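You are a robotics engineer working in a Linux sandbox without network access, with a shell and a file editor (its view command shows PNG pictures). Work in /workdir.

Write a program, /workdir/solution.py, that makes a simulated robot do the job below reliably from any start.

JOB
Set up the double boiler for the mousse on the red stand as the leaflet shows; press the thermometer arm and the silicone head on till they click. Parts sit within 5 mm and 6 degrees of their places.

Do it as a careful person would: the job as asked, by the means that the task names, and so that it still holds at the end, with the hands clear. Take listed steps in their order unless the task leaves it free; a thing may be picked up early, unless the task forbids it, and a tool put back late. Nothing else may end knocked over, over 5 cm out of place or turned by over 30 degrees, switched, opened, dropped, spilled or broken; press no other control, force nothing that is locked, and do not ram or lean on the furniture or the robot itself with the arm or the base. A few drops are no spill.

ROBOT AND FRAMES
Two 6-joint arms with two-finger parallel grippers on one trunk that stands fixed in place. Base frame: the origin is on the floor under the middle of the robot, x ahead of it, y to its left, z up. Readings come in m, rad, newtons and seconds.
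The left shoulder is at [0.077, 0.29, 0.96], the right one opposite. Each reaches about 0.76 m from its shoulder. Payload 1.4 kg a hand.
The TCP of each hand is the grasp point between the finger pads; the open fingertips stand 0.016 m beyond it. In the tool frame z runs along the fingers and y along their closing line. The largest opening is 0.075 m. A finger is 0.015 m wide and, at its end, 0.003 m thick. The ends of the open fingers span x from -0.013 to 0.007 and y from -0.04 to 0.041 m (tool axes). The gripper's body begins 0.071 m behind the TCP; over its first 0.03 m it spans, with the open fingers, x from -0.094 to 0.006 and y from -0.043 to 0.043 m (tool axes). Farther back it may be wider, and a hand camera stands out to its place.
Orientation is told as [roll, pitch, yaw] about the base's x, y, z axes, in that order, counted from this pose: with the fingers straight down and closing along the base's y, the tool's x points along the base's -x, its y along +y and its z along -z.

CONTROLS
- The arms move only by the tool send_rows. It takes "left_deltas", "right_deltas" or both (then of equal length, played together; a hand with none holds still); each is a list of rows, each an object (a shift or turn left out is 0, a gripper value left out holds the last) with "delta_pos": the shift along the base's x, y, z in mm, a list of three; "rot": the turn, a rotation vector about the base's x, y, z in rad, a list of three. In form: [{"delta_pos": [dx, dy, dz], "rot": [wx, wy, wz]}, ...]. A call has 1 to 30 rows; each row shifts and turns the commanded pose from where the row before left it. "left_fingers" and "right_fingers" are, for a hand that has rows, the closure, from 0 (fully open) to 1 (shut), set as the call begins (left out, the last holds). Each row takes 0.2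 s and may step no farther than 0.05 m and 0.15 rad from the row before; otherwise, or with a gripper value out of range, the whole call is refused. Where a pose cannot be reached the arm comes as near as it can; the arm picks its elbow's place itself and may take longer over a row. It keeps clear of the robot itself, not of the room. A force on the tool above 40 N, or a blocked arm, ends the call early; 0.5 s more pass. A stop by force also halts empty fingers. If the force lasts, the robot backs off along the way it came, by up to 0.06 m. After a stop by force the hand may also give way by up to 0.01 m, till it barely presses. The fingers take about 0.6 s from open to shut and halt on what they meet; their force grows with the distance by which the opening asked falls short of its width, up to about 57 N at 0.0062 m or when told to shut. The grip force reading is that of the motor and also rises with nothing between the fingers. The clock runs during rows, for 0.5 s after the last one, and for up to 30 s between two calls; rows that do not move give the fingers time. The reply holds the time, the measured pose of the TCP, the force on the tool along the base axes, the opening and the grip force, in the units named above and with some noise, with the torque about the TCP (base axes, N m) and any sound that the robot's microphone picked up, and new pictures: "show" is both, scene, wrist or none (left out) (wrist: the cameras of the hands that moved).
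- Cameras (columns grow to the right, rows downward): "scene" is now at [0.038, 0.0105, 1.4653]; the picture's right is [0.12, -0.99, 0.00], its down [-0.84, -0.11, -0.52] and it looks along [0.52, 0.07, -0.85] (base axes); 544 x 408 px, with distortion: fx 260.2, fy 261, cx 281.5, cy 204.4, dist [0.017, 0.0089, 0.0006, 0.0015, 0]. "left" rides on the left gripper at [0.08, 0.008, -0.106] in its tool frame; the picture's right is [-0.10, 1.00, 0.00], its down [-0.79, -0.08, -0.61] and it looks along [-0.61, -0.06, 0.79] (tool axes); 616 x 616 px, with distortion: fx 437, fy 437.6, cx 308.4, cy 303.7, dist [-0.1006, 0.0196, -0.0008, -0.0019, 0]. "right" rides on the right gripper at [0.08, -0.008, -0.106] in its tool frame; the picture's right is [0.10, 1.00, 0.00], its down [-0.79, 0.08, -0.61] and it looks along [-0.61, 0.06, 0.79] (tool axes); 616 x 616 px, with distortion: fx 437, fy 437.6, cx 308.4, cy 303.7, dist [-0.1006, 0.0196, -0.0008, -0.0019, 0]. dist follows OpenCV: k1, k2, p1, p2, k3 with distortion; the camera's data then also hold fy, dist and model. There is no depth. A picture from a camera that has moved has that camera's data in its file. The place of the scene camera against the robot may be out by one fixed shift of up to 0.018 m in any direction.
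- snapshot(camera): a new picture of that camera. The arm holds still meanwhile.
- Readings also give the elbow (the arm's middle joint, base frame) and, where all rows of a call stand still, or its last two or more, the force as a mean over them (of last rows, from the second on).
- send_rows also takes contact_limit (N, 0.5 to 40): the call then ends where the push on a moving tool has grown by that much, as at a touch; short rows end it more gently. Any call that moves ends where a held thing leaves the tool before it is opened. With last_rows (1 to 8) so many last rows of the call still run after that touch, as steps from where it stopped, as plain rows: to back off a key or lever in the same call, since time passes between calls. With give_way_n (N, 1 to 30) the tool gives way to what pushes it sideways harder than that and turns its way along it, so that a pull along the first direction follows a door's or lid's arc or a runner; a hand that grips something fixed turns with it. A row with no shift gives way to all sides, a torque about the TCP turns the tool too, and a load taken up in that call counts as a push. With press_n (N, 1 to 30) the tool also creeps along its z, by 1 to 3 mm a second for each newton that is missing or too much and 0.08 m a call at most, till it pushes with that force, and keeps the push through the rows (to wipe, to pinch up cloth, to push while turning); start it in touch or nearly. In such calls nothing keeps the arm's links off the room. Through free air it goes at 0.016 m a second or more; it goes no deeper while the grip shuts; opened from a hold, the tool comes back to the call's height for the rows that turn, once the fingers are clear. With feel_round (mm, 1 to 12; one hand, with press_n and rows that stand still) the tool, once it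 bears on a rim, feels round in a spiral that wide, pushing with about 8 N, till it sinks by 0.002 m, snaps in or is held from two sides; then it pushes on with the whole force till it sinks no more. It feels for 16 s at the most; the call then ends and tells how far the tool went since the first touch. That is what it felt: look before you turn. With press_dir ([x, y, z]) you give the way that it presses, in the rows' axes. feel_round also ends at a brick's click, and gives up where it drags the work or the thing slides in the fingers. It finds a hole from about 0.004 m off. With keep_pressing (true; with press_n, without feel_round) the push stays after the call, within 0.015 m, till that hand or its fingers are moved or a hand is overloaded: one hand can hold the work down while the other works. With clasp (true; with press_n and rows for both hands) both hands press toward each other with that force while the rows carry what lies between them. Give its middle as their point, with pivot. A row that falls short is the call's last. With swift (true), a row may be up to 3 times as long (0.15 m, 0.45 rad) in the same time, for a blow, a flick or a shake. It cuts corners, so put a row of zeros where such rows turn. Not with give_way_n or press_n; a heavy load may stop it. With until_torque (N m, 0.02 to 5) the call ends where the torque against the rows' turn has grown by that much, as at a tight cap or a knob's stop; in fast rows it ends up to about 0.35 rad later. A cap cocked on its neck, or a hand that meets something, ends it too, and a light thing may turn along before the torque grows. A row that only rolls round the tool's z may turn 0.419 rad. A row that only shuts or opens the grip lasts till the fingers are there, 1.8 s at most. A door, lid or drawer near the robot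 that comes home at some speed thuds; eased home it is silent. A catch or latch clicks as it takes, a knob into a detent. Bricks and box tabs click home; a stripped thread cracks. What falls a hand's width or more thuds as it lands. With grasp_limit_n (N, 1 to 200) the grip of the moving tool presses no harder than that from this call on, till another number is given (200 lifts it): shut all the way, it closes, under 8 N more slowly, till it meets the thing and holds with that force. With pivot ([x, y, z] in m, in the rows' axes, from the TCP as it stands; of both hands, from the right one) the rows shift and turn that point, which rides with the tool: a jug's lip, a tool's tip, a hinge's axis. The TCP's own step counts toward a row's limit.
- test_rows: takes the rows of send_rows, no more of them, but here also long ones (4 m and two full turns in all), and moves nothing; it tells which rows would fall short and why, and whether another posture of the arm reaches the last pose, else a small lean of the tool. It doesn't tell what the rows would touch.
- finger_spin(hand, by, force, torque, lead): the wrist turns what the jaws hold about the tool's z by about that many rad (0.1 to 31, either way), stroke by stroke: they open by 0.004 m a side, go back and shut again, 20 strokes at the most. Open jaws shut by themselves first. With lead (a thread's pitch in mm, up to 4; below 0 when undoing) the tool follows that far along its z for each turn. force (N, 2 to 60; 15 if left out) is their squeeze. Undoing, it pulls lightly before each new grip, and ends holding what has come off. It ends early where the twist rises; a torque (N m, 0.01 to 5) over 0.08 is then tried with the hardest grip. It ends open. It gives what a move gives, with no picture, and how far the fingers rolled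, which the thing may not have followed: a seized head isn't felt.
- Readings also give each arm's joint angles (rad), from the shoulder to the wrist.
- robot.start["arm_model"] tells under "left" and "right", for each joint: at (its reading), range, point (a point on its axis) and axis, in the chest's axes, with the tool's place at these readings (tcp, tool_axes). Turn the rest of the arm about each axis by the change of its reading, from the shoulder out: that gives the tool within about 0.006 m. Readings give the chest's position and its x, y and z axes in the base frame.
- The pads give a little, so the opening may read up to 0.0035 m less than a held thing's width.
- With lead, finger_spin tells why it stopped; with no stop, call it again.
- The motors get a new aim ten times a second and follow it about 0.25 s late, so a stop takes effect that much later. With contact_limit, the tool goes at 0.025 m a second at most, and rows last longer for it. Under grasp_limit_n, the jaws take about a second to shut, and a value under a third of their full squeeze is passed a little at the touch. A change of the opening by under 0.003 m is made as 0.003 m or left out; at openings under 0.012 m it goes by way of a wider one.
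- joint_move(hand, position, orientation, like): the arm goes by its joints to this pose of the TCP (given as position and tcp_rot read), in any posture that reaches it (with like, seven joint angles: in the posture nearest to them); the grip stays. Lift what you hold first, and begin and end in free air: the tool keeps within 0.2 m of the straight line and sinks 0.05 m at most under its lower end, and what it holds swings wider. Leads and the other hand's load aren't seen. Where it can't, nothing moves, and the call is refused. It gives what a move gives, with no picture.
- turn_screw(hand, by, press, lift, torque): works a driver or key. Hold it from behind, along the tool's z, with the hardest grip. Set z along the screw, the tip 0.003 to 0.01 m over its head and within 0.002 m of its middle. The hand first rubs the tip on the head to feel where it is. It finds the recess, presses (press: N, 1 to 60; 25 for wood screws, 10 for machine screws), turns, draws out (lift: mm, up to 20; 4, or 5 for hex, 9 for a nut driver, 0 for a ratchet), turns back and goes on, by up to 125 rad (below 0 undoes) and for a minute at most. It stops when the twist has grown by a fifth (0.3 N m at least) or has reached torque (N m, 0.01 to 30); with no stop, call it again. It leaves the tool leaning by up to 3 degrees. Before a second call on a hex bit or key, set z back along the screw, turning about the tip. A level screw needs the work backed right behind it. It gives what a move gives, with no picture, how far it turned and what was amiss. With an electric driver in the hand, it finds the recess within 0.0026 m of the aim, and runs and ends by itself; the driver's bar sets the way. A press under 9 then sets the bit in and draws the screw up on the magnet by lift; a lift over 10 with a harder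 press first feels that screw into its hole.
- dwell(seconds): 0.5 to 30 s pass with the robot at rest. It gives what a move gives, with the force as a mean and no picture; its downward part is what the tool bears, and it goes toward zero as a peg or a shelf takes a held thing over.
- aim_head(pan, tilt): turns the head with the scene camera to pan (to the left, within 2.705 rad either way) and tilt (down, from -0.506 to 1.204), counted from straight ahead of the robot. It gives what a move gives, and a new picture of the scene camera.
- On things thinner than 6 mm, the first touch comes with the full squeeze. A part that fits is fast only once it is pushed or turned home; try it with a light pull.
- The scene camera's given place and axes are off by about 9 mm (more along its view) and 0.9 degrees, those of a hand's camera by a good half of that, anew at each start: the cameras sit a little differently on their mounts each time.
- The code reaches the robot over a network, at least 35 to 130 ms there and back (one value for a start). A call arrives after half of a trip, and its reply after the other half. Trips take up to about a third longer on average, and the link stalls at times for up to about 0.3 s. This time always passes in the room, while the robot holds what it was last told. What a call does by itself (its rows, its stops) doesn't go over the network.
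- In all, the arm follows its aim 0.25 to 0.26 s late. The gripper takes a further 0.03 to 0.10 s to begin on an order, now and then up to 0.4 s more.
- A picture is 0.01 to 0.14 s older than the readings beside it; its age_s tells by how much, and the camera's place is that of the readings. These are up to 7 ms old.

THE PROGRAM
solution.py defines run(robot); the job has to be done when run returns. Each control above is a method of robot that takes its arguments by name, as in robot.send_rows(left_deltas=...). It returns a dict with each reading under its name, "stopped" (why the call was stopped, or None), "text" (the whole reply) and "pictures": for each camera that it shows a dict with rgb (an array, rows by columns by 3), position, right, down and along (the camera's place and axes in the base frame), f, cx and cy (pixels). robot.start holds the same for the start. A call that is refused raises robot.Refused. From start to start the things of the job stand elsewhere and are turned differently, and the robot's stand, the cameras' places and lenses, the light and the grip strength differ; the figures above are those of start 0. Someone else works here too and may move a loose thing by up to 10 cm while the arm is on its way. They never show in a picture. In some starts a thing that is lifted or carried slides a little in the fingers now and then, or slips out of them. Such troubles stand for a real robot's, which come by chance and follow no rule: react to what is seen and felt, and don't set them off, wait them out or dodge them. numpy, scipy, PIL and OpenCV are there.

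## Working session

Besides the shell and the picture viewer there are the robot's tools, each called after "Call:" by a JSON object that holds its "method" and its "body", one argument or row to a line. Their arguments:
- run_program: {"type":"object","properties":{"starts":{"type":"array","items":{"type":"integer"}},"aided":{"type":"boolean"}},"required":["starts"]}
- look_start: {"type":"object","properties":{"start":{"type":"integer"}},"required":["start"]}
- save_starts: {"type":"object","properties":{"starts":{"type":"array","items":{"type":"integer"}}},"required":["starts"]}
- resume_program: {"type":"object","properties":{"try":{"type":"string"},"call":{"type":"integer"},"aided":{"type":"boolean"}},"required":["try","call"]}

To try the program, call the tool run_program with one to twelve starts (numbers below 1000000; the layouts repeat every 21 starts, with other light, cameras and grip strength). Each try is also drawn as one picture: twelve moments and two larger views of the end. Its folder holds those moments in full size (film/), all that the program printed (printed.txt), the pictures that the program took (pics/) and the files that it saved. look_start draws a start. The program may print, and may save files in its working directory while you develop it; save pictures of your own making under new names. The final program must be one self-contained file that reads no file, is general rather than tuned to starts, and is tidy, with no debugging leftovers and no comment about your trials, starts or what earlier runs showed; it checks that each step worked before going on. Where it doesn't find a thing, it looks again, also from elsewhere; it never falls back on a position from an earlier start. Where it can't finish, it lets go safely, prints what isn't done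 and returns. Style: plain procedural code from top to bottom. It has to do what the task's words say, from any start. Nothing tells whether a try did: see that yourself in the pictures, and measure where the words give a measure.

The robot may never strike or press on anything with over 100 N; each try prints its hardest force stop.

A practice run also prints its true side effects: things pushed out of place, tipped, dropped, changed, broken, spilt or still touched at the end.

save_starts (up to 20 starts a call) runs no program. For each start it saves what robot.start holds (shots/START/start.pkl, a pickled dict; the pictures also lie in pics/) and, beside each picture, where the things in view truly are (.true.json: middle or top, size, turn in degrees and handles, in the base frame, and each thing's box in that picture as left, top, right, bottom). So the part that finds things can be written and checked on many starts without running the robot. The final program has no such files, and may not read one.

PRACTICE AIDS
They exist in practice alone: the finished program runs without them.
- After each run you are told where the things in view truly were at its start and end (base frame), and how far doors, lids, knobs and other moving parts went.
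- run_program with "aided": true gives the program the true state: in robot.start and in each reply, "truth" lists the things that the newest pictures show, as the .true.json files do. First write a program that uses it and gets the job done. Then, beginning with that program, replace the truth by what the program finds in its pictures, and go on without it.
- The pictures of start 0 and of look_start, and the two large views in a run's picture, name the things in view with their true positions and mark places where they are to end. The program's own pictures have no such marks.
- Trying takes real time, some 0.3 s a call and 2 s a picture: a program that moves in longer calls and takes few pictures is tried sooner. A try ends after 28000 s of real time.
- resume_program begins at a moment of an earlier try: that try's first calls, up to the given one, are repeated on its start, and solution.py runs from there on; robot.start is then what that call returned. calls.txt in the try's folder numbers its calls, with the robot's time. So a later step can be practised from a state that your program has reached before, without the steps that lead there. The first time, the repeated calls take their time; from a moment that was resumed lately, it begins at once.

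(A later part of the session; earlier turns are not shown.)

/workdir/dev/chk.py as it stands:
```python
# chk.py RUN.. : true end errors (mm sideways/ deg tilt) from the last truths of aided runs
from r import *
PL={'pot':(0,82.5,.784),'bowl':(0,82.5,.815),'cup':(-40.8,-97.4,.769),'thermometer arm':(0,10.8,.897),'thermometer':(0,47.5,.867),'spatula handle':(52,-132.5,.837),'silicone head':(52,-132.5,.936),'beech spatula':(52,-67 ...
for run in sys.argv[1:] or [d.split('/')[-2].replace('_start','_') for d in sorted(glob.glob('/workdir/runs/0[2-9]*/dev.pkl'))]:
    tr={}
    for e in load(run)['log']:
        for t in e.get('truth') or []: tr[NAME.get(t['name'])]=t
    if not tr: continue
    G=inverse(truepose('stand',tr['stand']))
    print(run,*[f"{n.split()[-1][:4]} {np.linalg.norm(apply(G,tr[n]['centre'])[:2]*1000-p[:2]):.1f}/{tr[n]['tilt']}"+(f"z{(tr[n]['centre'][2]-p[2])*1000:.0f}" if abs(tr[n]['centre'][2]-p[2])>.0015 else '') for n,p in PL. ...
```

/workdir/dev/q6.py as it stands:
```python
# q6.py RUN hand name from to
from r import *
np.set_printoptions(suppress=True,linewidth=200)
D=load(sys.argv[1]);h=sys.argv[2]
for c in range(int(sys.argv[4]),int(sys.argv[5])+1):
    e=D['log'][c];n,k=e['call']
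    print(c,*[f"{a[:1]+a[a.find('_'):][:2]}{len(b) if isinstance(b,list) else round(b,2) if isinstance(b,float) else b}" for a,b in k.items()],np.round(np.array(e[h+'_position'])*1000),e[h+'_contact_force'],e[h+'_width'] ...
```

Call:
{"method": "run_program", "body": {
  "starts": [81,82,67,77,104,90,96,105,64,65,66,70],
  "aided": true
}}

```text
start 81: the program ran to its end; ended at 1023 s after 462 calls; force stops 0; side effects: none; picture: runs/036_start81/film.png
truly, at the start (base frame, m): pot stand middle [0.447, 0.129, 0.821], turned -94.0 degrees; small steel pot middle [0.317, 0.453, 0.776], turned 178.0 degrees; small glass bowl middle [0.564, 0.429, 0.773], turned 25.0 degrees; chocolate chunk middle [0.247, -0.081, 0.748], turned -150.0 degrees; chocolate chunk middle [0.238, 0.121, 0.753], turned 97.0 degrees; chocolate chunk middle [0.304, -0.031, 0.748], turned -71.0 degrees; yolk cup middle [0.257, 0.293, 0.761], turned 32.0 degrees; beech spatula middle [0.357, -0.297, 0.763], turned -90.0 degrees; spatula handle middle [0.36, -0.237, 0.764], turned -90.0 degrees; dial thermometer middle [0.418, -0.134, 0.755], turned -14.0 degrees; silicone head middle [0.294, -0.166, 0.765], turned -90.0 degrees; thermometer arm middle [0.654, -0.16, 0.747], turned 158.0 degrees; chocolate platter middle [0.279, 0.123, 0.744], turned -96.0 degrees; utensil rest middle [0.366, -0.228, 0.793], turned -90.0 degrees
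truly, at the end (base frame, m): pot stand middle [0.447, 0.129, 0.821], turned -94.0 degrees; small steel pot middle [0.453, 0.213, 0.784], turned 84.0 degrees; small glass bowl middle [0.455, 0.213, 0.815], turned -77.0 degrees; chocolate chunk middle [0.473, 0.199, 0.795], turned -125.0 degrees; chocolate chunk middle [0.455, 0.234, 0.795], turned -5.0 degrees; chocolate chunk middle [0.434, 0.202, 0.795], turned 25.0 degrees; yolk cup middle [0.399, 0.035, 0.769], turned -130.0 degrees; beech spatula middle [0.494, 0.058, 0.863], turned -97.0 degrees; spatula handle middle [0.49, -0.008, 0.837], turned -93.0 degrees; dial thermometer middle [0.45, 0.177, 0.867], turned 145.0 degrees; silicone head middle [0.49, -0.007, 0.936], turned -92.0 degrees; thermometer arm middle [0.448, 0.14, 0.897], turned -94.0 degrees; utensil rest middle [0.366, -0.229, 0.793], turned -90.0 degrees; door lever middle [0.089, 0.622, 1.021], turned to -0.0 degrees (shut 0.0, open 40.0)
truly, parts that move: door lever turns from 0 (shut) to 40 (open) degrees: -0 at the start, -0 to -0 on the way, -0 at the end
the chunk 3 lies differently
The double boiler is set up.

start 82: the program ran to its end; ended at 821 s after 367 calls; force stops 0; side effects: none; picture: runs/036_start82/film.png
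truly, at the start (base frame, m): pot stand middle [0.525, 0.042, 0.821], turned -89.0 degrees; small steel pot middle [0.401, 0.389, 0.776], turned -135.0 degrees; small glass bowl middle [0.666, 0.364, 0.773], turned -87.0 degrees; chocolate chunk middle [0.389, -0.113, 0.748], turned -178.0 degrees; chocolate chunk middle [0.336, -0.13, 0.748], turned -166.0 degrees; chocolate chunk middle [0.319, 0.147, 0.748], turned -149.0 degrees; yolk cup middle [0.377, 0.223, 0.761], turned 122.0 degrees; beech spatula middle [0.473, -0.338, 0.763], turned -90.0 degrees; spatula handle middle [0.477, -0.278, 0.764], turned -90.0 degrees; dial thermometer middle [0.591, -0.202, 0.808], turned -90.0 degrees; silicone head middle [0.411, -0.207, 0.765], turned -90.0 degrees; thermometer arm middle [0.503, -0.407, 0.747], turned -166.0 degrees; chocolate platter middle [0.38, 0.07, 0.744], turned -90.0 degrees; utensil rest middle [0.483, -0.27, 0.793], turned -90.0 degrees
truly, at the end (base frame, m): pot stand middle [0.525, 0.042, 0.821], turned -89.0 degrees; small steel pot middle [0.525, 0.125, 0.784], turned 90.0 degrees; small glass bowl middle [0.526, 0.125, 0.815], turned -76.0 degrees; chocolate chunk middle [0.523, 0.15, 0.795], turned -179.0 degrees; chocolate chunk middle [0.545, 0.113, 0.795], turned -120.0 degrees; chocolate chunk middle [0.506, 0.113, 0.795], turned -60.0 degrees; yolk cup middle [0.485, -0.056, 0.769], turned 97.0 degrees; beech spatula middle [0.576, -0.024, 0.863], turned -91.0 degrees; spatula handle middle [0.579, -0.09, 0.837], turned -93.0 degrees; dial thermometer middle [0.523, 0.09, 0.867], turned -39.0 degrees; silicone head middle [0.579, -0.09, 0.936], turned -92.0 degrees; thermometer arm middle [0.525, 0.053, 0.897], turned -89.0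 degrees; door lever middle [0.189, 0.572, 1.021], turned to -0.0 degrees (shut 0.0, open 40.0); utensil rest middle [0.483, -0.27, 0.793], turned -90.0 degrees
truly, parts that move: door lever turns from 0 (shut) to 40 (open) degrees: -0 at the start, -0 to -0 on the way, -0 at the end
The double boiler is set up.

start 67: the program ran to its end; ended at 1019 s after 467 calls; force stops 0; side effects: none; picture: runs/036_start67/film.png
truly, at the start (base frame, m): pot stand middle [0.48, 0.068, 0.821], turned -90.0 degrees; small steel pot middle [0.369, 0.451, 0.776], turned -39.0 degrees; small glass bowl middle [0.597, 0.413, 0.773], turned -6.0 degrees; chocolate chunk middle [0.351, -0.096, 0.748], turned 89.0 degrees; chocolate chunk middle [0.348, 0.219, 0.748], turned 3.0 degrees; chocolate chunk middle [0.321, 0.174, 0.756], turned -86.0 degrees; yolk cup middle [0.313, 0.281, 0.761], turned -93.0 degrees; beech spatula middle [0.514, -0.312, 0.763], turned -91.0 degrees; spatula handle middle [0.501, -0.254, 0.764], turned -108.0 degrees; dial thermometer middle [0.66, -0.206, 0.755], turned -74.0 degrees; silicone head middle [0.455, -0.179, 0.765], turned -91.0 degrees; thermometer arm middle [0.552, -0.181, 0.755], turned 179.0 degrees; chocolate platter middle [0.323, 0.1, 0.744], turned -90.0 degrees; utensil rest middle [0.526, -0.244, 0.793], turned -91.0 degrees
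truly, at the end (base frame, m): pot stand middle [0.48, 0.068, 0.821], turned -90.0 degrees; small steel pot middle [0.481, 0.153, 0.784], turned -92.0 degrees; small glass bowl middle [0.482, 0.152, 0.815], turned -21.0 degrees; chocolate chunk middle [0.481, 0.175, 0.795], turned 89.0 degrees; chocolate chunk middle [0.461, 0.141, 0.795], turned 119.0 degrees; chocolate chunk middle [0.501, 0.139, 0.795], turned -30.0 degrees; yolk cup middle [0.439, -0.028, 0.769], turned -175.0 degrees; beech spatula middle [0.531, 0.001, 0.863], turned -88.0 degrees; spatula handle middle [0.531, -0.064, 0.837], turned -92.0 degrees; dial thermometer middle [0.482, 0.116, 0.867], turned 46.0 degrees; silicone head middle [0.531, -0.064, 0.936], turned -93.0 degrees; thermometer arm middle [0.48, 0.08, 0.897], turned -90.0 degrees; door lever middle [0.139, 0.622, 1.021], turned to -0.0 degrees (shut 0.0, open 40.0); utensil rest middle [0.526, -0.244, 0.793], turned -91.0 degrees
truly, parts that move: door lever turns from 0 (shut) to 40 (open) degrees: -0 at the start, -0 to -0 on the way, -0 at the end
the cup slipped out of the fingers
the thermometer lies differently
The double boiler is set up.

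start 77: the program ran to its end; ended at 912 s after 400 calls; force stops 0; side effects: none; picture: runs/036_start77/film.png
truly, at the start (base frame, m): pot stand middle [0.56, 0.085, 0.821], turned -83.0 degrees; small steel pot middle [0.42, 0.489, 0.776], turned -44.0 degrees; small glass bowl middle [0.697, 0.44, 0.773], turned -127.0 degrees; chocolate chunk middle [0.554, 0.313, 0.748], turned -34.0 degrees; chocolate chunk middle [0.349, 0.23, 0.748], turned 175.0 degrees; chocolate chunk middle [0.338, 0.05, 0.755], turned 32.0 degrees; yolk cup middle [0.351, 0.301, 0.761], turned 40.0 degrees; beech spatula middle [0.466, -0.292, 0.763], turned -97.0 degrees; spatula handle middle [0.471, -0.237, 0.764], turned -109.0 degrees; dial thermometer middle [0.588, -0.266, 0.758], turned 98.0 degrees; silicone head middle [0.411, -0.155, 0.765], turned -93.0 degrees; thermometer arm middle [0.374, -0.057, 0.747], turned -40.0 degrees; chocolate platter middle [0.373, 0.1, 0.744], turned -90.0 degrees; utensil rest middle [0.48, -0.222, 0.793], turned -93.0 degrees; door lever middle [0.189, 0.622, 1.021], turned to -0.0 degrees (shut 0.0, open 40.0)
truly, at the end (base frame, m): pot stand middle [0.56, 0.085, 0.821], turned -83.0 degrees; small steel pot middle [0.552, 0.169, 0.784], turned -83.0 degrees; small glass bowl middle [0.552, 0.168, 0.815], turned 167.0 degrees; chocolate chunk middle [0.532, 0.155, 0.795], turned 37.0 degrees; chocolate chunk middle [0.548, 0.192, 0.795], turned 95.0 degrees; chocolate chunk middle [0.572, 0.159, 0.795], turned 155.0 degrees; yolk cup middle [0.53, -0.016, 0.769], turned -28.0 degrees; beech spatula middle [0.62, 0.024, 0.863], turned -82.0 degrees; spatula handle middle [0.628, -0.04, 0.837],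 turned -85.0 degrees; dial thermometer middle [0.555, 0.134, 0.867], turned 51.0 degrees; silicone head middle [0.628, -0.04, 0.936], turned -85.0 degrees; thermometer arm middle [0.559, 0.097, 0.897], turned -84.0 degrees; door lever middle [0.189, 0.622, 1.021], turned to -0.0 degrees (shut 0.0, open 40.0); utensil rest middle [0.479, -0.222, 0.793], turned -93.0 degrees
truly, parts that move: door lever turns from 0 (shut) to 40 (open) degrees: -0 at the start, -0 to -0 on the way, -0 at the end
The double boiler is set up.

start 104: the program ran to its end; ended at 889 s after 396 calls; force stops 0; side effects: none; picture: runs/036_start104/film.png
truly, at the start (base frame, m): pot stand middle [0.521, 0.091, 0.821], turned -89.0 degrees; small steel pot middle [0.401, 0.394, 0.776], turned -99.0 degrees; small glass bowl middle [0.669, 0.401, 0.773], turned -12.0 degrees; chocolate chunk middle [0.383, -0.041, 0.754], turned -112.0 degrees; chocolate chunk middle [0.373, -0.095, 0.748], turned 168.0 degrees; chocolate chunk middle [0.314, -0.001, 0.748], turned 63.0 degrees; yolk cup middle [0.355, 0.199, 0.761], turned -154.0 degrees; beech spatula middle [0.506, -0.307, 0.763], turned -88.0 degrees; spatula handle middle [0.507, -0.247, 0.764], turned -88.0 degrees; dial thermometer middle [0.703, -0.338, 0.797], turned 153.0 degrees; silicone head middle [0.438, -0.179, 0.765], turned -88.0 degrees; thermometer arm middle [0.536, -0.175, 0.755], turned -178.0 degrees; chocolate platter middle [0.379, 0.057, 0.744], turned -92.0 degrees; utensil rest middle [0.513, -0.239, 0.793], turned -88.0 degrees
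truly, at the end (base frame, m): pot stand middle [0.521, 0.091, 0.821], turned -89.0 degrees; small steel pot middle [0.52, 0.175, 0.784], turned 91.0 degrees; small glass bowl middle [0.52, 0.175, 0.815], turned -10.0 degrees; chocolate chunk middle [0.541, 0.162, 0.795], turned -119.0 degrees; chocolate chunk middle [0.502, 0.162, 0.795], turned -58.0 degrees; chocolate chunk middle [0.52, 0.197, 0.795], turned 90.0 degrees; yolk cup middle [0.482, -0.006, 0.769], turned -178.0 degrees; beech spatula middle [0.574, 0.026, 0.863], turned -86.0 degrees; spatula handle middle [0.575, -0.041, 0.837], turned -91.0 degrees; dial thermometer middle [0.52, 0.139, 0.867], turned -66.0 degrees; silicone head middle [0.575, -0.041, 0.936], turned -92.0 degrees; thermometer arm middle [0.521, 0.102, 0.897], turned -89.0 degrees; door lever middle [0.189, 0.572, 1.021], turned to -0.0 degrees (shut 0.0, open 40.0); utensil rest middle [0.513, -0.239, 0.793], turned -88.0 degrees
truly, parts that move: door lever turns from 0 (shut) to 40 (open) degrees: -0 at the start, -0 to -0 on the way, -0 at the end
The double boiler is set up.

start 90: the program ran to its end; ended at 1010 s after 442 calls; force stops 1, the hardest at 40 N; side effects: none; picture: runs/036_start90/film.png
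truly, at the start (base frame, m): pot stand middle [0.603, 0.102, 0.821], turned -92.0 degrees; small steel pot middle [0.44, 0.44, 0.776], turned 33.0 degrees; small glass bowl middle [0.694, 0.436, 0.773], turned -5.0 degrees; chocolate chunk middle [0.471, 0.248, 0.748], turned 3.0 degrees; chocolate chunk middle [0.388, -0.028, 0.748], turned -142.0 degrees; chocolate chunk middle [0.407, 0.142, 0.756], turned 172.0 degrees; yolk cup middle [0.405, 0.28, 0.761], turned -171.0 degrees; beech spatula middle [0.508, -0.284, 0.763], turned -90.0 degrees; spatula handle middle [0.512, -0.227, 0.764], turned -92.0 degrees; dial thermometer middle [0.531, -0.198, 0.808], turned 10.0 degrees; silicone head middle [0.446, -0.153, 0.765], turned -90.0 degrees; thermometer arm middle [0.741, -0.298, 0.747], turned -150.0 degrees; chocolate platter middle [0.431, 0.108, 0.744], turned -80.0 degrees; utensil rest middle [0.518, -0.216, 0.793], turned -90.0 degrees
truly, at the end (base frame, m): pot stand middle [0.604, 0.102, 0.821], turned -91.0 degrees; small steel pot middle [0.605, 0.183, 0.784], turned -92.0 degrees; small glass bowl middle [0.606, 0.182, 0.815], turned -19.0 degrees; chocolate chunk middle [0.625, 0.172, 0.795], turned -35.0 degrees; chocolate chunk middle [0.606, 0.208, 0.795], turned -93.0 degrees; chocolate chunk middle [0.586, 0.175, 0.795], turned -152.0 degrees; yolk cup middle [0.56, 0.007, 0.769], turned -122.0 degrees; beech spatula middle [0.654, 0.033, 0.863], turned -95.0 degrees; spatula handle middle [0.652, -0.031, 0.837], turned -91.0 degrees; dial thermometer middle [0.604, 0.151, 0.867], turned -174.0 degrees; silicone head middle [0.652, -0.031, 0.936], turned -89.0 degrees; thermometer arm middle [0.603, 0.113, 0.897], turned -91.0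 degrees; door lever middle [0.239, 0.622, 1.021], turned to -0.0 degrees (shut 0.0, open 40.0); utensil rest middle [0.518, -0.216, 0.793], turned -90.0 degrees
truly, parts that move: door lever turns from 0 (shut) to 40 (open) degrees: -0 at the start, -0 to -0 on the way, -0 at the end
the thermometer lies differently
The double boiler is set up.

start 96: the program ran to its end; ended at 1837 s after 726 calls; force stops 1, the hardest at 40 N; side effects: none; picture: runs/036_start96/film.png
truly, at the start (base frame, m): pot stand middle [0.587, -0.017, 0.821], turned -93.0 degrees; small steel pot middle [0.455, 0.322, 0.776], turned -88.0 degrees; small glass bowl middle [0.634, 0.326, 0.773], turned -94.0 degrees; chocolate chunk middle [0.368, 0.1, 0.748], turned -164.0 degrees; chocolate chunk middle [0.464, 0.188, 0.748], turned 5.0 degrees; chocolate chunk middle [0.37, -0.003, 0.748], turned -6.0 degrees; yolk cup middle [0.445, 0.121, 0.761], turned -103.0 degrees; beech spatula middle [0.55, -0.433, 0.763], turned -93.0 degrees; spatula handle middle [0.558, -0.373, 0.764], turned -93.0 degrees; dial thermometer middle [0.69, -0.344, 0.755], turned 132.0 degrees; silicone head middle [0.496, -0.298, 0.765], turned -93.0 degrees; thermometer arm middle [0.422, -0.163, 0.752], turned 105.0 degrees; chocolate platter middle [0.423, -0.05, 0.744], turned -90.0 degrees; door lever middle [0.239, 0.472, 1.021], turned to -0.0 degrees (shut 0.0, open 40.0); utensil rest middle [0.564, -0.365, 0.793], turned -93.0 degrees
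truly, at the end (base frame, m): pot stand middle [0.587, -0.017, 0.821], turned -93.0 degrees; small steel pot middle [0.591, 0.065, 0.784], turned 87.0 degrees; small glass bowl middle [0.591, 0.067, 0.815], turned -131.0 degrees; chocolate chunk middle [0.594, 0.09, 0.795], turned 176.0 degrees; chocolate chunk middle [0.574, 0.054, 0.795], turned 117.0 degrees; chocolate chunk middle [0.611, 0.054, 0.795], turned -34.0 degrees; yolk cup middle [0.542, -0.112, 0.769], turned -123.0 degrees; beech spatula middle [0.55, -0.433, 0.763], turned -93.0 degrees; spatula handle middle [0.572, -0.212, 0.75], turned -175.0 degrees; dial thermometer middle [0.59, 0.03, 0.867], turned 140.0 degrees; silicone head middle [0.496, -0.298, 0.765], turned -93.0 degrees; thermometer arm middle [0.588, -0.006, 0.897], turned -93.0 degrees; door lever middle [0.239, 0.472, 1.021], turned to -0.0 degrees (shut 0.0, open 40.0); utensil rest middle [0.564, -0.365, 0.793], turned -93.0 degrees
truly, parts that move: door lever turns from 0 (shut) to 40 (open) degrees: -0 at the start, -0 to -0 on the way, -0 at the end; door turns from 0 (shut) to 100 (open) degrees: 0 at the start, 0 to 0 on the way, 0 at the end
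the thermometer lies differently
the spatula handle lies differently
the spatula handle slipped out of the fingers
the spatula handle is not to be seen
the spatula handle is not to be seen
the spatula handle is not to be seen
the spatula handle is not to be seen
the spatula handle is not to be seen
the spatula handle is not to be seen
the spatula handle is not to be seen
the spatula handle could not be put in its place
Not done: spatula handle, silicone head, beech spatula

start 105: the program ran to its end; ended at 1260 s after 582 calls; force stops 0; side effects: none; picture: runs/036_start105/film.png
truly, at the start (base frame, m): pot stand middle [0.584, 0.036, 0.821], turned -89.0 degrees; small steel pot middle [0.444, 0.349, 0.776], turned 135.0 degrees; small glass bowl middle [0.71, 0.372, 0.773], turned -86.0 degrees; chocolate chunk middle [0.367, -0.037, 0.748], turned -179.0 degrees; chocolate chunk middle [0.378, 0.022, 0.752], turned 34.0 degrees; chocolate chunk middle [0.422, -0.107, 0.752], turned -161.0 degrees; yolk cup middle [0.424, 0.135, 0.761], turned -91.0 degrees; beech spatula middle [0.545, -0.397, 0.763], turned -94.0 degrees; spatula handle middle [0.553, -0.337, 0.764], turned -94.0 degrees; dial thermometer middle [0.603, -0.191, 0.758], turned -176.0 degrees; silicone head middle [0.492, -0.262, 0.765], turned -94.0 degrees; thermometer arm middle [0.413, -0.154, 0.747], turned -180.0 degrees; chocolate platter middle [0.423, 0.0, 0.744], turned -90.0 degrees; utensil rest middle [0.56, -0.329, 0.793], turned -94.0 degrees; door lever middle [0.239, 0.522, 1.021], turned to -0.0 degrees (shut 0.0, open 40.0)
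truly, at the end (base frame, m): pot stand middle [0.584, 0.036, 0.821], turned -89.0 degrees; small steel pot middle [0.583, 0.119, 0.784], turned 92.0 degrees; small glass bowl middle [0.584, 0.118, 0.815], turned -100.0 degrees; chocolate chunk middle [0.603, 0.109, 0.795], turned -120.0 degrees; chocolate chunk middle [0.562, 0.108, 0.795], turned -149.0 degrees; chocolate chunk middle [0.58, 0.144, 0.795], turned -90.0 degrees; yolk cup middle [0.544, -0.063, 0.769], turned -108.0 degrees; beech spatula middle [0.636, -0.031, 0.863], turned -87.0 degrees; spatula handle middle [0.638, -0.096, 0.837], turned -89.0 degrees; dial thermometer middle [0.582, 0.084, 0.867], turned 180.0 degrees; silicone head middle [0.638, -0.096, 0.936], turned -87.0 degrees; thermometer arm middle [0.584, 0.047, 0.897], turned -90.0 degrees; door lever middle [0.239, 0.522, 1.021], turned to -0.0 degrees (shut 0.0, open 40.0); utensil rest middle [0.56, -0.329, 0.793], turned -94.0 degrees
truly, parts that move: door lever turns from 0 (shut) to 40 (open) degrees: -0 at the start, -0 to -0 on the way, -0 at the end
the chunk 3 lies differently
The double boiler is set up.

start 64: the program ran to its end; ended at 888 s after 365 calls; force stops 0; side effects: none; picture: runs/036_start64/film.png
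truly, at the start (base frame, m): pot stand middle [0.466, -0.052, 0.821], turned -91.0 degrees; small steel pot middle [0.364, 0.303, 0.776], turned 79.0 degrees; small glass bowl middle [0.582, 0.264, 0.773], turned -170.0 degrees; chocolate chunk middle [0.32, -0.027, 0.756], turned -162.0 degrees; chocolate chunk middle [0.311, 0.055, 0.752], turned -115.0 degrees; chocolate chunk middle [0.33, -0.189, 0.748], turned 83.0 degrees; yolk cup middle [0.316, 0.132, 0.761], turned 33.0 degrees; beech spatula middle [0.413, -0.462, 0.763], turned -84.0 degrees; spatula handle middle [0.41, -0.402, 0.764], turned -84.0 degrees; dial thermometer middle [0.543, -0.322, 0.755], turned -178.0 degrees; silicone head middle [0.337, -0.339, 0.765], turned -84.0 degrees; thermometer arm middle [0.434, -0.328, 0.755], turned -174.0 degrees; chocolate platter middle [0.323, -0.05, 0.744], turned -90.0 degrees; utensil rest middle [0.415, -0.393, 0.793], turned -84.0 degrees; door lever middle [0.139, 0.472, 1.021], turned to -0.0 degrees (shut 0.0, open 40.0); double boiler leaflet middle [0.732, -0.066, 0.873], turned -89.0 degrees
truly, at the end (base frame, m): pot stand middle [0.466, -0.052, 0.821], turned -91.0 degrees; small steel pot middle [0.468, 0.032, 0.784], turned -90.0 degrees; small glass bowl middle [0.468, 0.031, 0.815], turned 174.0 degrees; chocolate chunk middle [0.468, 0.054, 0.795], turned 179.0 degrees; chocolate chunk middle [0.487, 0.018, 0.795], turned -32.0 degrees; chocolate chunk middle [0.45, 0.023, 0.795], turned 31.0 degrees; yolk cup middle [0.424, -0.148, 0.769], turned 19.0 degrees; beech spatula middle [0.518, -0.12, 0.863], turned -89.0 degrees; spatula handle middle [0.516, -0.185, 0.837], turned -90.0 degrees; dial thermometer middle [0.467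, -0.003, 0.867], turned 169.0 degrees; silicone head middle [0.517, -0.185, 0.936], turned -88.0 degrees; thermometer arm middle [0.467, -0.041, 0.897], turned -91.0 degrees; door lever middle [0.139, 0.472, 1.021], turned to -0.0 degrees (shut 0.0, open 40.0); utensil rest middle [0.415, -0.393, 0.793], turned -84.0 degrees
truly, parts that move: door lever turns from 0 (shut) to 40 (open) degrees: -0 at the start, -0 to -0 on the way, -0 at the end
The double boiler is set up.

start 65: the program ran to its end; ended at 868 s after 403 calls; force stops 0; side effects: none; picture: runs/036_start65/film.png
truly, at the start (base frame, m): pot stand middle [0.472, -0.023, 0.821], turned -91.0 degrees; small steel pot middle [0.321, 0.339, 0.776], turned 77.0 degrees; small glass bowl middle [0.719, 0.347, 0.773], turned -140.0 degrees; chocolate chunk middle [0.32, -0.16, 0.748], turned -144.0 degrees; chocolate chunk middle [0.31, 0.037, 0.756], turned -100.0 degrees; chocolate chunk middle [0.289, -0.047, 0.753], turned 15.0 degrees; yolk cup middle [0.307, 0.159, 0.761], turned 128.0 degrees; beech spatula middle [0.417, -0.402, 0.763], turned -91.0 degrees; spatula handle middle [0.422, -0.342, 0.764], turned -91.0 degrees; dial thermometer middle [0.466, -0.252, 0.755], turned 140.0 degrees; silicone head middle [0.357, -0.27, 0.765], turned -91.0 degrees; thermometer arm middle [0.661, -0.327, 0.747], turned -137.0 degrees; chocolate platter middle [0.321, -0.009, 0.744], turned -79.0 degrees; utensil rest middle [0.428, -0.334, 0.793], turned -91.0 degrees; double boiler leaflet middle [0.733, -0.028, 0.873], turned -91.0 degrees
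truly, at the end (base frame, m): pot stand middle [0.472, -0.023, 0.821], turned -91.0 degrees; small steel pot middle [0.474, 0.062, 0.784], turned -90.0 degrees; small glass bowl middle [0.475, 0.062, 0.815], turned -135.0 degrees; chocolate chunk middle [0.473, 0.083, 0.795], turned -180.0 degrees; chocolate chunk middle [0.454, 0.049, 0.795], turned 29.0 degrees; chocolate chunk middle [0.493, 0.048, 0.795], turned 58.0 degrees; yolk cup middle [0.428, -0.12, 0.769], turned 105.0 degrees; beech spatula middle [0.523, -0.091, 0.863], turned -94.0 degrees; spatula handle middle [0.522, -0.156, 0.837], turned -90.0 degrees; dial thermometer middle [0.472, 0.026, 0.867], turned 160.0 degrees; silicone head middle [0.522, -0.156, 0.936], turned -88.0 degrees; thermometer arm middle [0.472, -0.011, 0.897], turned -91.0 degrees; door lever middle [0.139, 0.522, 1.021], turned to -0.0 degrees (shut 0.0, open 40.0); utensil rest middle [0.428, -0.334, 0.793], turned -91.0 degrees
truly, parts that move: door lever turns from 0 (shut) to 40 (open) degrees: -0 at the start, -0 to -0 on the way, -0 at the end
the beech spatula slipped out of the fingers
the beech spatula slipped out of the fingers
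The double boiler is set up.

start 66: the program ran to its end; ended at 997 s after 450 calls; force stops 0; side effects: none; picture: runs/036_start66/film.png
truly, at the start (base frame, m): pot stand middle [0.523, 0.042, 0.821], turned -90.0 degrees; small steel pot middle [0.4, 0.393, 0.776], turned -95.0 degrees; small glass bowl middle [0.623, 0.362, 0.773], turned -90.0 degrees; chocolate chunk middle [0.398, -0.113, 0.748], turned -21.0 degrees; chocolate chunk middle [0.644, 0.126, 0.748], turned -89.0 degrees; chocolate chunk middle [0.332, 0.074, 0.753], turned 61.0 degrees; yolk cup middle [0.365, 0.211, 0.761], turned -98.0 degrees; beech spatula middle [0.506, -0.359, 0.763], turned -84.0 degrees; spatula handle middle [0.504, -0.299, 0.764], turned -84.0 degrees; dial thermometer middle [0.526, -0.239, 0.759], turned 77.0 degrees; silicone head middle [0.431, -0.235, 0.765], turned -84.0 degrees; thermometer arm middle [0.33, -0.239, 0.747], turned -88.0 degrees; chocolate platter middle [0.373, 0.05, 0.744], turned -90.0 degrees; utensil rest middle [0.509, -0.29, 0.793], turned -84.0 degrees
truly, at the end (base frame, m): pot stand middle [0.523, 0.042, 0.821], turned -90.0 degrees; small steel pot middle [0.524, 0.125, 0.784], turned 92.0 degrees; small glass bowl middle [0.524, 0.125, 0.815], turned -98.0 degrees; chocolate chunk middle [0.522, 0.149, 0.795], turned -91.0 degrees; chocolate chunk middle [0.543, 0.113, 0.795], turned -121.0 degrees; chocolate chunk middle [0.503, 0.113, 0.795], turned -148.0 degrees; yolk cup middle [0.482, -0.055, 0.769], turned -137.0 degrees; beech spatula middle [0.575, -0.026, 0.863], turned -93.0 degrees; spatula handle middle [0.576, -0.09, 0.837], turned -90.0 degrees; dial thermometer middle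 [0.524, 0.089, 0.867], turned 150.0 degrees; silicone head middle [0.576, -0.089, 0.936], turned -92.0 degrees; thermometer arm middle [0.523, 0.053, 0.897], turned -90.0 degrees; door lever middle [0.189, 0.572, 1.021], turned to -0.0 degrees (shut 0.0, open 40.0); utensil rest middle [0.509, -0.29, 0.793], turned -84.0 degrees
truly, parts that move: door lever turns from 0 (shut) to 40 (open) degrees: -0 at the start, -0 to -0 on the way, -0 at the end
The double boiler is set up.

start 70: the program ran to its end; ended at 946 s after 422 calls; force stops 0; side effects: none; picture: runs/036_start70/film.png
truly, at the start (base frame, m): pot stand middle [0.477, 0.028, 0.821], turned -90.0 degrees; small steel pot middle [0.324, 0.447, 0.776], turned -74.0 degrees; small glass bowl middle [0.641, 0.381, 0.773], turned -177.0 degrees; chocolate chunk middle [0.596, 0.105, 0.748], turned -58.0 degrees; chocolate chunk middle [0.341, -0.15, 0.748], turned 165.0 degrees; chocolate chunk middle [0.297, 0.175, 0.748], turned 163.0 degrees; yolk cup middle [0.442, 0.285, 0.761], turned -14.0 degrees; beech spatula middle [0.406, -0.363, 0.763], turned -89.0 degrees; spatula handle middle [0.409, -0.303, 0.764], turned -89.0 degrees; dial thermometer middle [0.446, -0.224, 0.759], turned -66.0 degrees; silicone head middle [0.341, -0.233, 0.765], turned -89.0 degrees; thermometer arm middle [0.633, -0.23, 0.747], turned 116.0 degrees; chocolate platter middle [0.343, 0.033, 0.744], turned -91.0 degrees; utensil rest middle [0.414, -0.295, 0.793], turned -89.0 degrees; door lever middle [0.139, 0.572, 1.021], turned to -0.0 degrees (shut 0.0, open 40.0); double boiler leaflet middle [0.727, 0.05, 0.873], turned -90.0 degrees
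truly, at the end (base frame, m): pot stand middle [0.477, 0.028, 0.821], turned -90.0 degrees; small steel pot middle [0.479, 0.11, 0.784], turned 90.0 degrees; small glass bowl middle [0.479, 0.11, 0.815], turned 106.0 degrees; chocolate chunk middle [0.476, 0.134, 0.795], turned -92.0 degrees; chocolate chunk middle [0.458, 0.1, 0.795], turned -152.0 degrees; chocolate chunk middle [0.497, 0.1, 0.795], turned -121.0 degrees; yolk cup middle [0.436, -0.069, 0.769], turned 2.0 degrees; beech spatula middle [0.528, -0.039, 0.863], turned -88.0 degrees; spatula handle middle [0.528, -0.105, 0.837], turned -90.0 degrees; dial thermometer middle [0.477, 0.076, 0.867], turned 127.0 degrees; silicone head middle [0.528, -0.105, 0.936], turned -92.0 degrees; thermometer arm middle [0.477, 0.039, 0.897], turned -91.0 degrees; door lever middle [0.139, 0.572, 1.021], turned to -0.0 degrees (shut 0.0, open 40.0); utensil rest middle [0.414, -0.295, 0.793], turned -89.0 degrees
truly, parts that move: door lever turns from 0 (shut) to 40 (open) degrees: -0 at the start, -0 to -0 on the way, -0 at the end
the beech spatula slipped out of the fingers
The double boiler is set up.
```

```bash
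cd /workdir/dev; python3 chk.py 36_81 36_82 36_67 36_77 36_104 36_90 36_96 36_105 36_64 36_65 36_66 36_70 | cut -c1-330; cat tr.sh; ./tr.sh 36_96 | grep -n -i "handle" | head -40 | cut -c1-250
```

```text
36_81 pot 1.7/0 bowl 2.8/0 cup 0.6/0 arm 0.3/0 ther 0.7/0 hand 1.3/0 head 0.4/0 spat 0.2/0
36_82 pot 1.5/0 bowl 2.5/0 cup 0.9/0 arm 0.3/0 ther 1.3/0 hand 0.5/0 head 0.5/0 spat 2.2/1
36_67 pot 2.7/0 bowl 2.5/0 cup 1.4/0 arm 1.2/0 ther 2.1/0 hand 1.1/0 head 1.1/1 spat 1.1/0
36_77 pot 2.9/0 bowl 2.3/0 cup 1.5/0 arm 1.3/0 ther 2.0/0 hand 0.3/0 head 0.3/0 spat 0.4/0
36_104 pot 1.6/0 bowl 1.6/0 cup 1.1/0 arm 0.3/0 ther 0.5/0 hand 0.5/0 head 0.5/0 spat 1.6/0
36_90 pot 1.6/0 bowl 2.5/0 cup 2.3/0 arm 1.2/0 ther 1.7/0 hand 1.7/0 head 1.7/0 spat 1.0/0
36_96 pot 0.5/0 bowl 1.6/0 cup 0.9/0 arm 0.5/0 ther 0.7/0 hand 84.8/90z-87 head 199.5/90z-171 spat 356.3/90z-100
36_105 pot 0.7/0 bowl 1.5/0 cup 1.3/0 arm 0.3/0 ther 1.3/0 hand 0.5/0 head 0.5/0 spat 1.2/0
36_64 pot 1.6/0 bowl 0.8/0 cup 0.8/0 arm 0.8/0 ther 1.5/0 hand 0.5/0 head 1.4/1 spat 1.3/0
36_65 pot 2.6/0 bowl 3.0/0 cup 1.5/0 arm 1.2/0 ther 1.7/0 hand 0.5/0 head 0.5/1 spat 0.4/0
36_66 pot 1.1/0 bowl 1.1/0 cup 0.4/0 arm 0.2/0 ther 1.1/0 hand 1.1/0 head 1.8/1 spat 0.5/0
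36_70 pot 2.1/0 bowl 2.1/0 cup 0.4/0 arm 0.2/0 ther 0.5/0 hand 1.1/0 head 1.1/1 spat 1.1/0
#!/bin/bash
# tr.sh RUN_START [from-call] [to-call] [all] : trace, without sightings unless "all"
f=$(printf "/workdir/runs/%03d_start%s/trace.txt" ${1%_*} ${1#*_})
awk -v a=${2:-0} -v b=${3:-99999} '{n=substr($1,2)+0; if(n>=a&&n<=b)print}' $f | if [ "$4" = all ]; then cat; elif [ -n "$4" ]; then grep -E "$4"; else grep -v "see \|settle"; fi | sed 's/  */ /g;s/\[ /[/g;s/\. /  /g;s/ t[0-9]* / /;s/  */ /g;s/thermometer/th/;s/spatula/sp/' | cut -c1-${W:-170}
18:[35 p14] FOUND sp handle right 14 [538.1 -383.2 764.9] [0.73] tilt 90
92:[392 p152] MOVE sp handle right gap 20 grip [0 0 120.] from [451 -375 767.] STOP [378 -204 744.] q [-6 51 80 24 97 -6.]
94:[404 p156] MOVE sp handle right gap 0 grip [0 0 120.] from [453 -373 802.] STOP [378 -204 744.] q [-7 47 78 30 95 -4.]
97:[412 p157] MOVE sp handle right gap 12 grip [0 0 120.] from [382 -203 748.] q [9 68 50 66 89 15.]
98:[414 p158] SETBACK the sp handle lies differently
102:[423 p160] AGAIN sp handle
103:[425 p161] AGAIN done sp handle [-12 -7.5 -14.7] 
104:[425 p161] MOVE sp handle right gap 12 grip [0 0 120.] from [381 -203 744.] q [10 65 55 63 92 16.]
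106:[440 p165] MOVE sp handle right gap 0 grip [0 0 120.] from [376 -205 788.] q [10 65 49 72 90 15.]
108:[443 p165] SETBACK the sp handle slipped out of the fingers
109:[444 p165] AGAIN sp handle
110:[448 p167] FOUND sp handle scene 167 [566.1 -229.1 744.5] [] tilt 90
111:[462 p174] FOUND sp handle right 174 [492.8 -625 744.7] [0.65] tilt 90
112:[480 p183] SETBACK the sp handle is not to be seen
113:[480 p183] AGAIN sp handle
114:[485 p185] FOUND sp handle scene 185 [565.9 -229.2 744.5] [] tilt 90
115:[501 p193] FOUND sp handle right 193 [558.3 -217.1 744.3] [0.67] tilt 90
116:[517 p201] FOUND sp handle right 201 [499.8 -625 743.8] [0.66] tilt 90
117:[521 p203] SETBACK the sp handle is not to be seen
118:[521 p203] AGAIN sp handle
119:[526 p205] FOUND sp handle scene 205 [239.9 -320.6 744.5] [] tilt 90
120:[540 p212] FOUND sp handle right 212 [558.3 -216.6 744.9] [0.58] tilt 90
121:[562 p223] SETBACK the sp handle is not to be seen
122:[562 p223] AGAIN sp handle
123:[567 p225] FOUND sp handle scene 225 [453.8 609.5 744.5] [] tilt 90
124:[581 p232] FOUND sp handle right 232 [561.2 -216.3 743.7] [0.6] tilt 90
125:[585 p234] FOUND sp handle right 234 [554.4 -214.8 747 ] [0.68] tilt 89
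126:[597 p240] FOUND sp handle right 240 [561.9 -215.8 744.4] [0.59] tilt 91
127:[599 p241] FOUND sp handle right 241 [560.8 -216.5 744.3] [0.61] tilt 90
128:[603 p243] SETBACK the sp handle is not to be seen
129:[603 p243] AGAIN sp handle
130:[608 p245] FOUND sp handle scene 245 [565.6 -229 744.5] [] tilt 90
131:[610 p246] FOUND sp handle right 246 [559.3 -216.4 744.2] [0.63] tilt 89
132:[612 p247] FOUND sp handle right 247 [555.2 -220.5 745.3] [0.72] tilt 90
133:[642 p262] FOUND sp handle right 262 [560.6 -217.1 744.6] [0.62] tilt 90
134:[646 p264] SETBACK the sp handle is not to be seen
135:[646 p264] AGAIN sp handle
136:[651 p266] FOUND sp handle scene 266 [564 -229 744.5] [] tilt 90
137:[667 p274] FOUND sp handle right 274 [560.5 -217 742.7] [0.63] tilt 90
138:[687 p284] SETBACK the sp handle is not to be seen
```

```bash
cd /workdir/dev; python3 r.py 36_96 "[165,166,167,193,212,234]" 3 450; python3 q6.py 36_96 right handle 438 446 | cut -c1-220; grep -n "stopped\|REPLY" ../runs/036_start96/trace.txt ../runs/036_start90/trace.txt | cut -c1-300
```

```text
438 r_d7 [ 509. -204.  793.] [-0.5, -0.4, -2.9] 0.0191 53.8  [ 480. -207.  781.] -95 91
439 r_d1 swwrist [ 509. -204.  794.] [-0.9, -0.7, -2.2] 0.0191 53.7  [ 480. -207.  781.] -95 91
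440 l_d1 swscene [ 509. -204.  794.] [-0.3, 0.0, -3.0] 0.0191 54.0  [ 480. -207.  782.] -95 91
441 r_d23 [ 615. -186.  895.] [0.1, -0.3, -0.2] 0.0 41.6  [ 572. -212.  750.] -175 90
442 hdleft pn3 on3 le7 [ 615. -186.  895.] [-0.4, -0.5, 0.1] 0.0 41.2  [ 572. -212.  750.] -175 90
443 hdright pn3 on3 le7 [ 615. -186.  895.] [-0.1, -0.6, -0.1] 0.0 41.9  [ 572. -212.  750.] -175 90
444 r_d6 [ 612. -187.  942.] [-1.6, 0.4, -2.5] 0.0 41.4  [ 572. -212.  750.] -175 90
445 r_d13 r_f0.0 [ 480. -197. 1024.] [3.8, 1.4, 1.4] 0.075 0.0  [ 572. -212.  750.] -175 90
446 r_d1 swwrist [ 479. -197. 1024.] [4.0, 1.5, 0.9] 0.075 0.1  [ 572. -212.  750.] -175 90
../runs/036_start96/trace.txt:1269:[316 t807 p125] REPLY None ['heard: snap']
../runs/036_start96/trace.txt:1480:[416 t982 p158] REPLY stopped in row 3 (right hand): the force on the tool passed its limit at 40 N (the readings are from after the stop); the commanded pose is now the measured one []
../runs/036_start96/trace.txt:1524:[441 t1025 p165] REPLY stopped in row 8 (right hand): the held thing left the tool; the commanded pose is now the measured one []
../runs/036_start90/trace.txt:834:[265 t662 p99] REPLY None ['heard: snap']
../runs/036_start90/trace.txt:939:[336 t804 p122] REPLY stopped in row 3 (right hand): the force on the tool passed its limit at 40 N (the readings are from after the stop); the commanded pose is now the measured one []
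../runs/036_start90/trace.txt:1035:[397 t911 p142] REPLY None ['heard: snap']
```

View /workdir/dev/v.jpg

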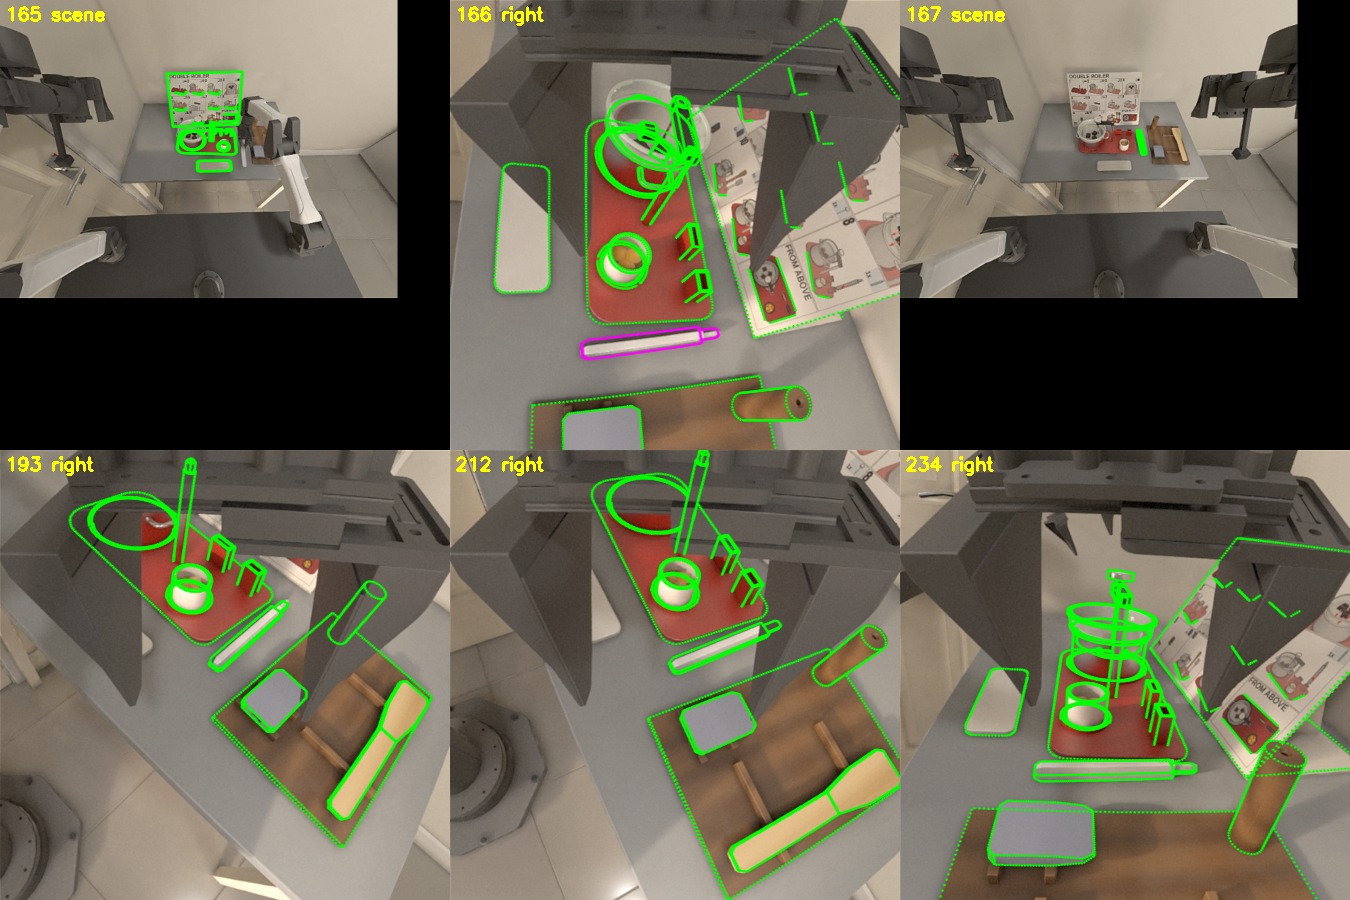

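```bash
cd /workdir/dev; python3 q6.py 36_96 right handle 404 418 | cut -c1-160; python3 q6.py 36_90 right handle 331 338 | cut -c1-160; ./tr.sh 36_90 328 340; cat q7.py
```

```text
404 l_d1 swscene [ 586. -377.  823.] [-0.1, -0.3, -2.3] 0.0191 54.1  [ 560. -374.  800.] -95 90
405 r_d14 [ 505. -202.  786.] [0.8, -0.7, 3.0] 0.0191 54.0  [ 480. -207.  766.] -95 90
406 r_d1 swwrist [ 507. -201.  786.] [0.3, 0.9, 2.2] 0.0191 54.0  [ 482. -206.  766.] -95 90
407 r_d3 [ 508. -205.  773.] [-0.6, 1.1, 1.1] 0.0191 54.0  [ 482. -207.  754.] -95 90
408 r_d3 [ 508. -204.  765.] [0.4, 0.1, 3.2] 0.0191 54.5  [ 483. -208.  746.] -95 90
409 r_d3 [ 511. -203.  766.] [-6.2, -2.1, 4.3] 0.0191 53.8  [ 486. -207.  746.] -95 90
410 r_d2 [ 512. -204.  766.] [-1.1, -0.8, -0.7] 0.0191 54.0  [ 486. -207.  746.] -95 90
411 r_d6 r_f0.52 g_l200 [ 512. -204.  767.] [-0.7, 0.4, 0.4] 0.036 0.2  [ 486. -207.  744.] -95 90
412 r_d11 [ 514. -203.  818.] [0.5, -0.3, -2.4] 0.036 0.2  [ 486. -207.  744.] -95 90
413 r_d9 r_f0.0 [ 550. -204.  837.] [-9.2, -1.7, -1.9] 0.075 0.1  [ 486. -207.  744.] -95 90
414 r_d1 swwrist [ 556. -202.  832.] [-9.5, -1.7, -2.4] 0.075 0.1  [ 486. -207.  744.] -95 90
415 r_d6 [ 578. -197.  855.] [-19.9, -4.4, -9.5] 0.075 0.1  [ 486. -207.  744.] -95 90
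416 r_d7 [ 577. -198.  847.] [3.7, 0.1, -0.7] 0.075 0.2  [ 486. -207.  744.] -95 90
417 hdleft pn3 on3 le7 [ 581. -197.  853.] [8.6, 1.8, -0.1] 0.075 0.0  [ 486. -207.  744.] -95 90
418 hdright pn3 on3 le7 [ 573. -198.  838.] [7.6, 1.7, -1.1] 0.075 0.0  [ 486. -207.  744.] -95 90
331 l_d15 [585.  26. 970.] [-5.4, -0.5, 0.9] 0.0749 0.0  [ 512. -227.  764.] -92 90
332 r_d20 r_f0.0 [ 551. -225.  816.] [0.9, -0.1, 1.2] 0.0749 0.0  [ 512. -227.  764.] -92 90
333 r_d1 swwrist [ 551. -225.  816.] [1.0, 0.2, 0.9] 0.0749 0.1  [ 512. -227.  764.] -92 90
334 r_d2 r_f0.47 [ 568. -223.  813.] [-8.9, -0.3, -2.2] 0.0402 0.1  [ 512. -227.  764.] -92 90
335 r_d1 swwrist [ 560. -224.  804.] [-19.9, -0.7, -2.0] 0.0402 0.0  [ 512. -227.  764.] -92 90
336 r_d3 [ 554. -224.  792.] [7.7, 1.1, -0.8] 0.0402 0.0  [ 512. -227.  764.] -92 90
337 hdleft pn3 on3 le7 [ 559. -223.  797.] [7.0, 0.4, -1.2] 0.0402 0.1  [ 512. -227.  764.] -92 90
338 hdright pn3 on3 le7 [ 558. -223.  801.] [-7.4, -1.0, 0.8] 0.0402 0.0  [ 512. -227.  764.] -92 90
[328 p118] fingers left 65 -> 64.4 0.1
[330 p120] PLACED th [0.6 -0.3 0.1 0.8 -0.6 0 ] 
[330 p120] MOVE sp handle right gap 14 grip [0 0 120.] from [413 -235 767.] q [7 72 37 72 91 10.]
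[336 p122] REPLY stopped in row 3 (right hand): the force on the tool passed its limit at 40 N (the readings are from after the stop); the commanded pose is now the measu
# natural slips and shoves in all aided runs
from r import *
import os
np.set_printoptions(suppress=True,linewidth=200,precision=0)
n=0;carried=0
for d in sorted(glob.glob('/workdir/runs/0*/dev.pkl')):
    run=d.split('/')[-2].replace('_start','_')
    if not os.path.exists(d[:-7]+'trace.txt'): continue
    tr=open(d[:-7]+'trace.txt').read();n+=1;carried+=tr.count('PLACED')
    for l in tr.split('\n'):
        if 'slipped' in l:
            D=load(run);c=int(l[1:].split()[0]);nm=l.split('the ')[1].split(' slipped')[0]
            key={v:k for k,v in NAME.items()}[nm.rstrip(' 123')];L=D['log']
            h=[v[1] for e in L[:c] if 'state' in e for k,v in e['state']['things'].items() if k==nm][-1]
            if not h: print(run,nm,'at lift');continue
            g=max(i for i in range(c) if 'grasp_limit_n' in L[i].get('call',(0,{}))[1]);s=min(i for i in range(g,c+1) if L[i][h+'_width']<.6*L[g][h+'_width'])
            print(run,nm,'t',round(L[s]['t']-L[g]['t']),'moved',(np.array(L[s][h+'_position'])-L[g][h+'_position'])*1000,[t[2] for t in tru(D,c,key)],L[s].get('heard'))
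print(n,carried)
```

```bash
cd /workdir/dev; timeout 550 python3 q7.py 2>&1 | cut -c1-150 | tail -50
```

```text
013_1 bowl at lift
016_6 pot t 205 moved [-25.  -2.  62.] [6] None
016_6 pot t 177 moved [44.  8. 66.] [12] None
018_6 thermometer arm at lift
021_24 bowl at lift
023_34 spatula handle t 7 moved [ 72.  43. 168.] [90] thud
023_34 spatula handle t 6 moved [-12. -26.  81.] [90] None
034_44 bowl t 7 moved [-28. -58. 131.] [0] None
034_75 beech spatula t 8 moved [  10. -104.   82.] [92] None
035_51 spatula handle t 6 moved [-36.  41.  50.] [90] None
035_51 beech spatula at lift
035_51 beech spatula t 7 moved [61.  4. 96.] [90] None
035_51 beech spatula at lift
035_56 chunk 3 t 7 moved [ 13.   8. 105.] [0, 0, 0] thud, thud
036_65 beech spatula at lift
036_65 beech spatula t 7 moved [54. 44. 93.] [90] None
036_67 cup t 7 moved [ 12. -32.  93.] [0] None
036_70 beech spatula t 7 moved [ 45.  57. 100.] [90] None
036_96 spatula handle t 7 moved [103.  17. 139.] [90] None
76 640
```

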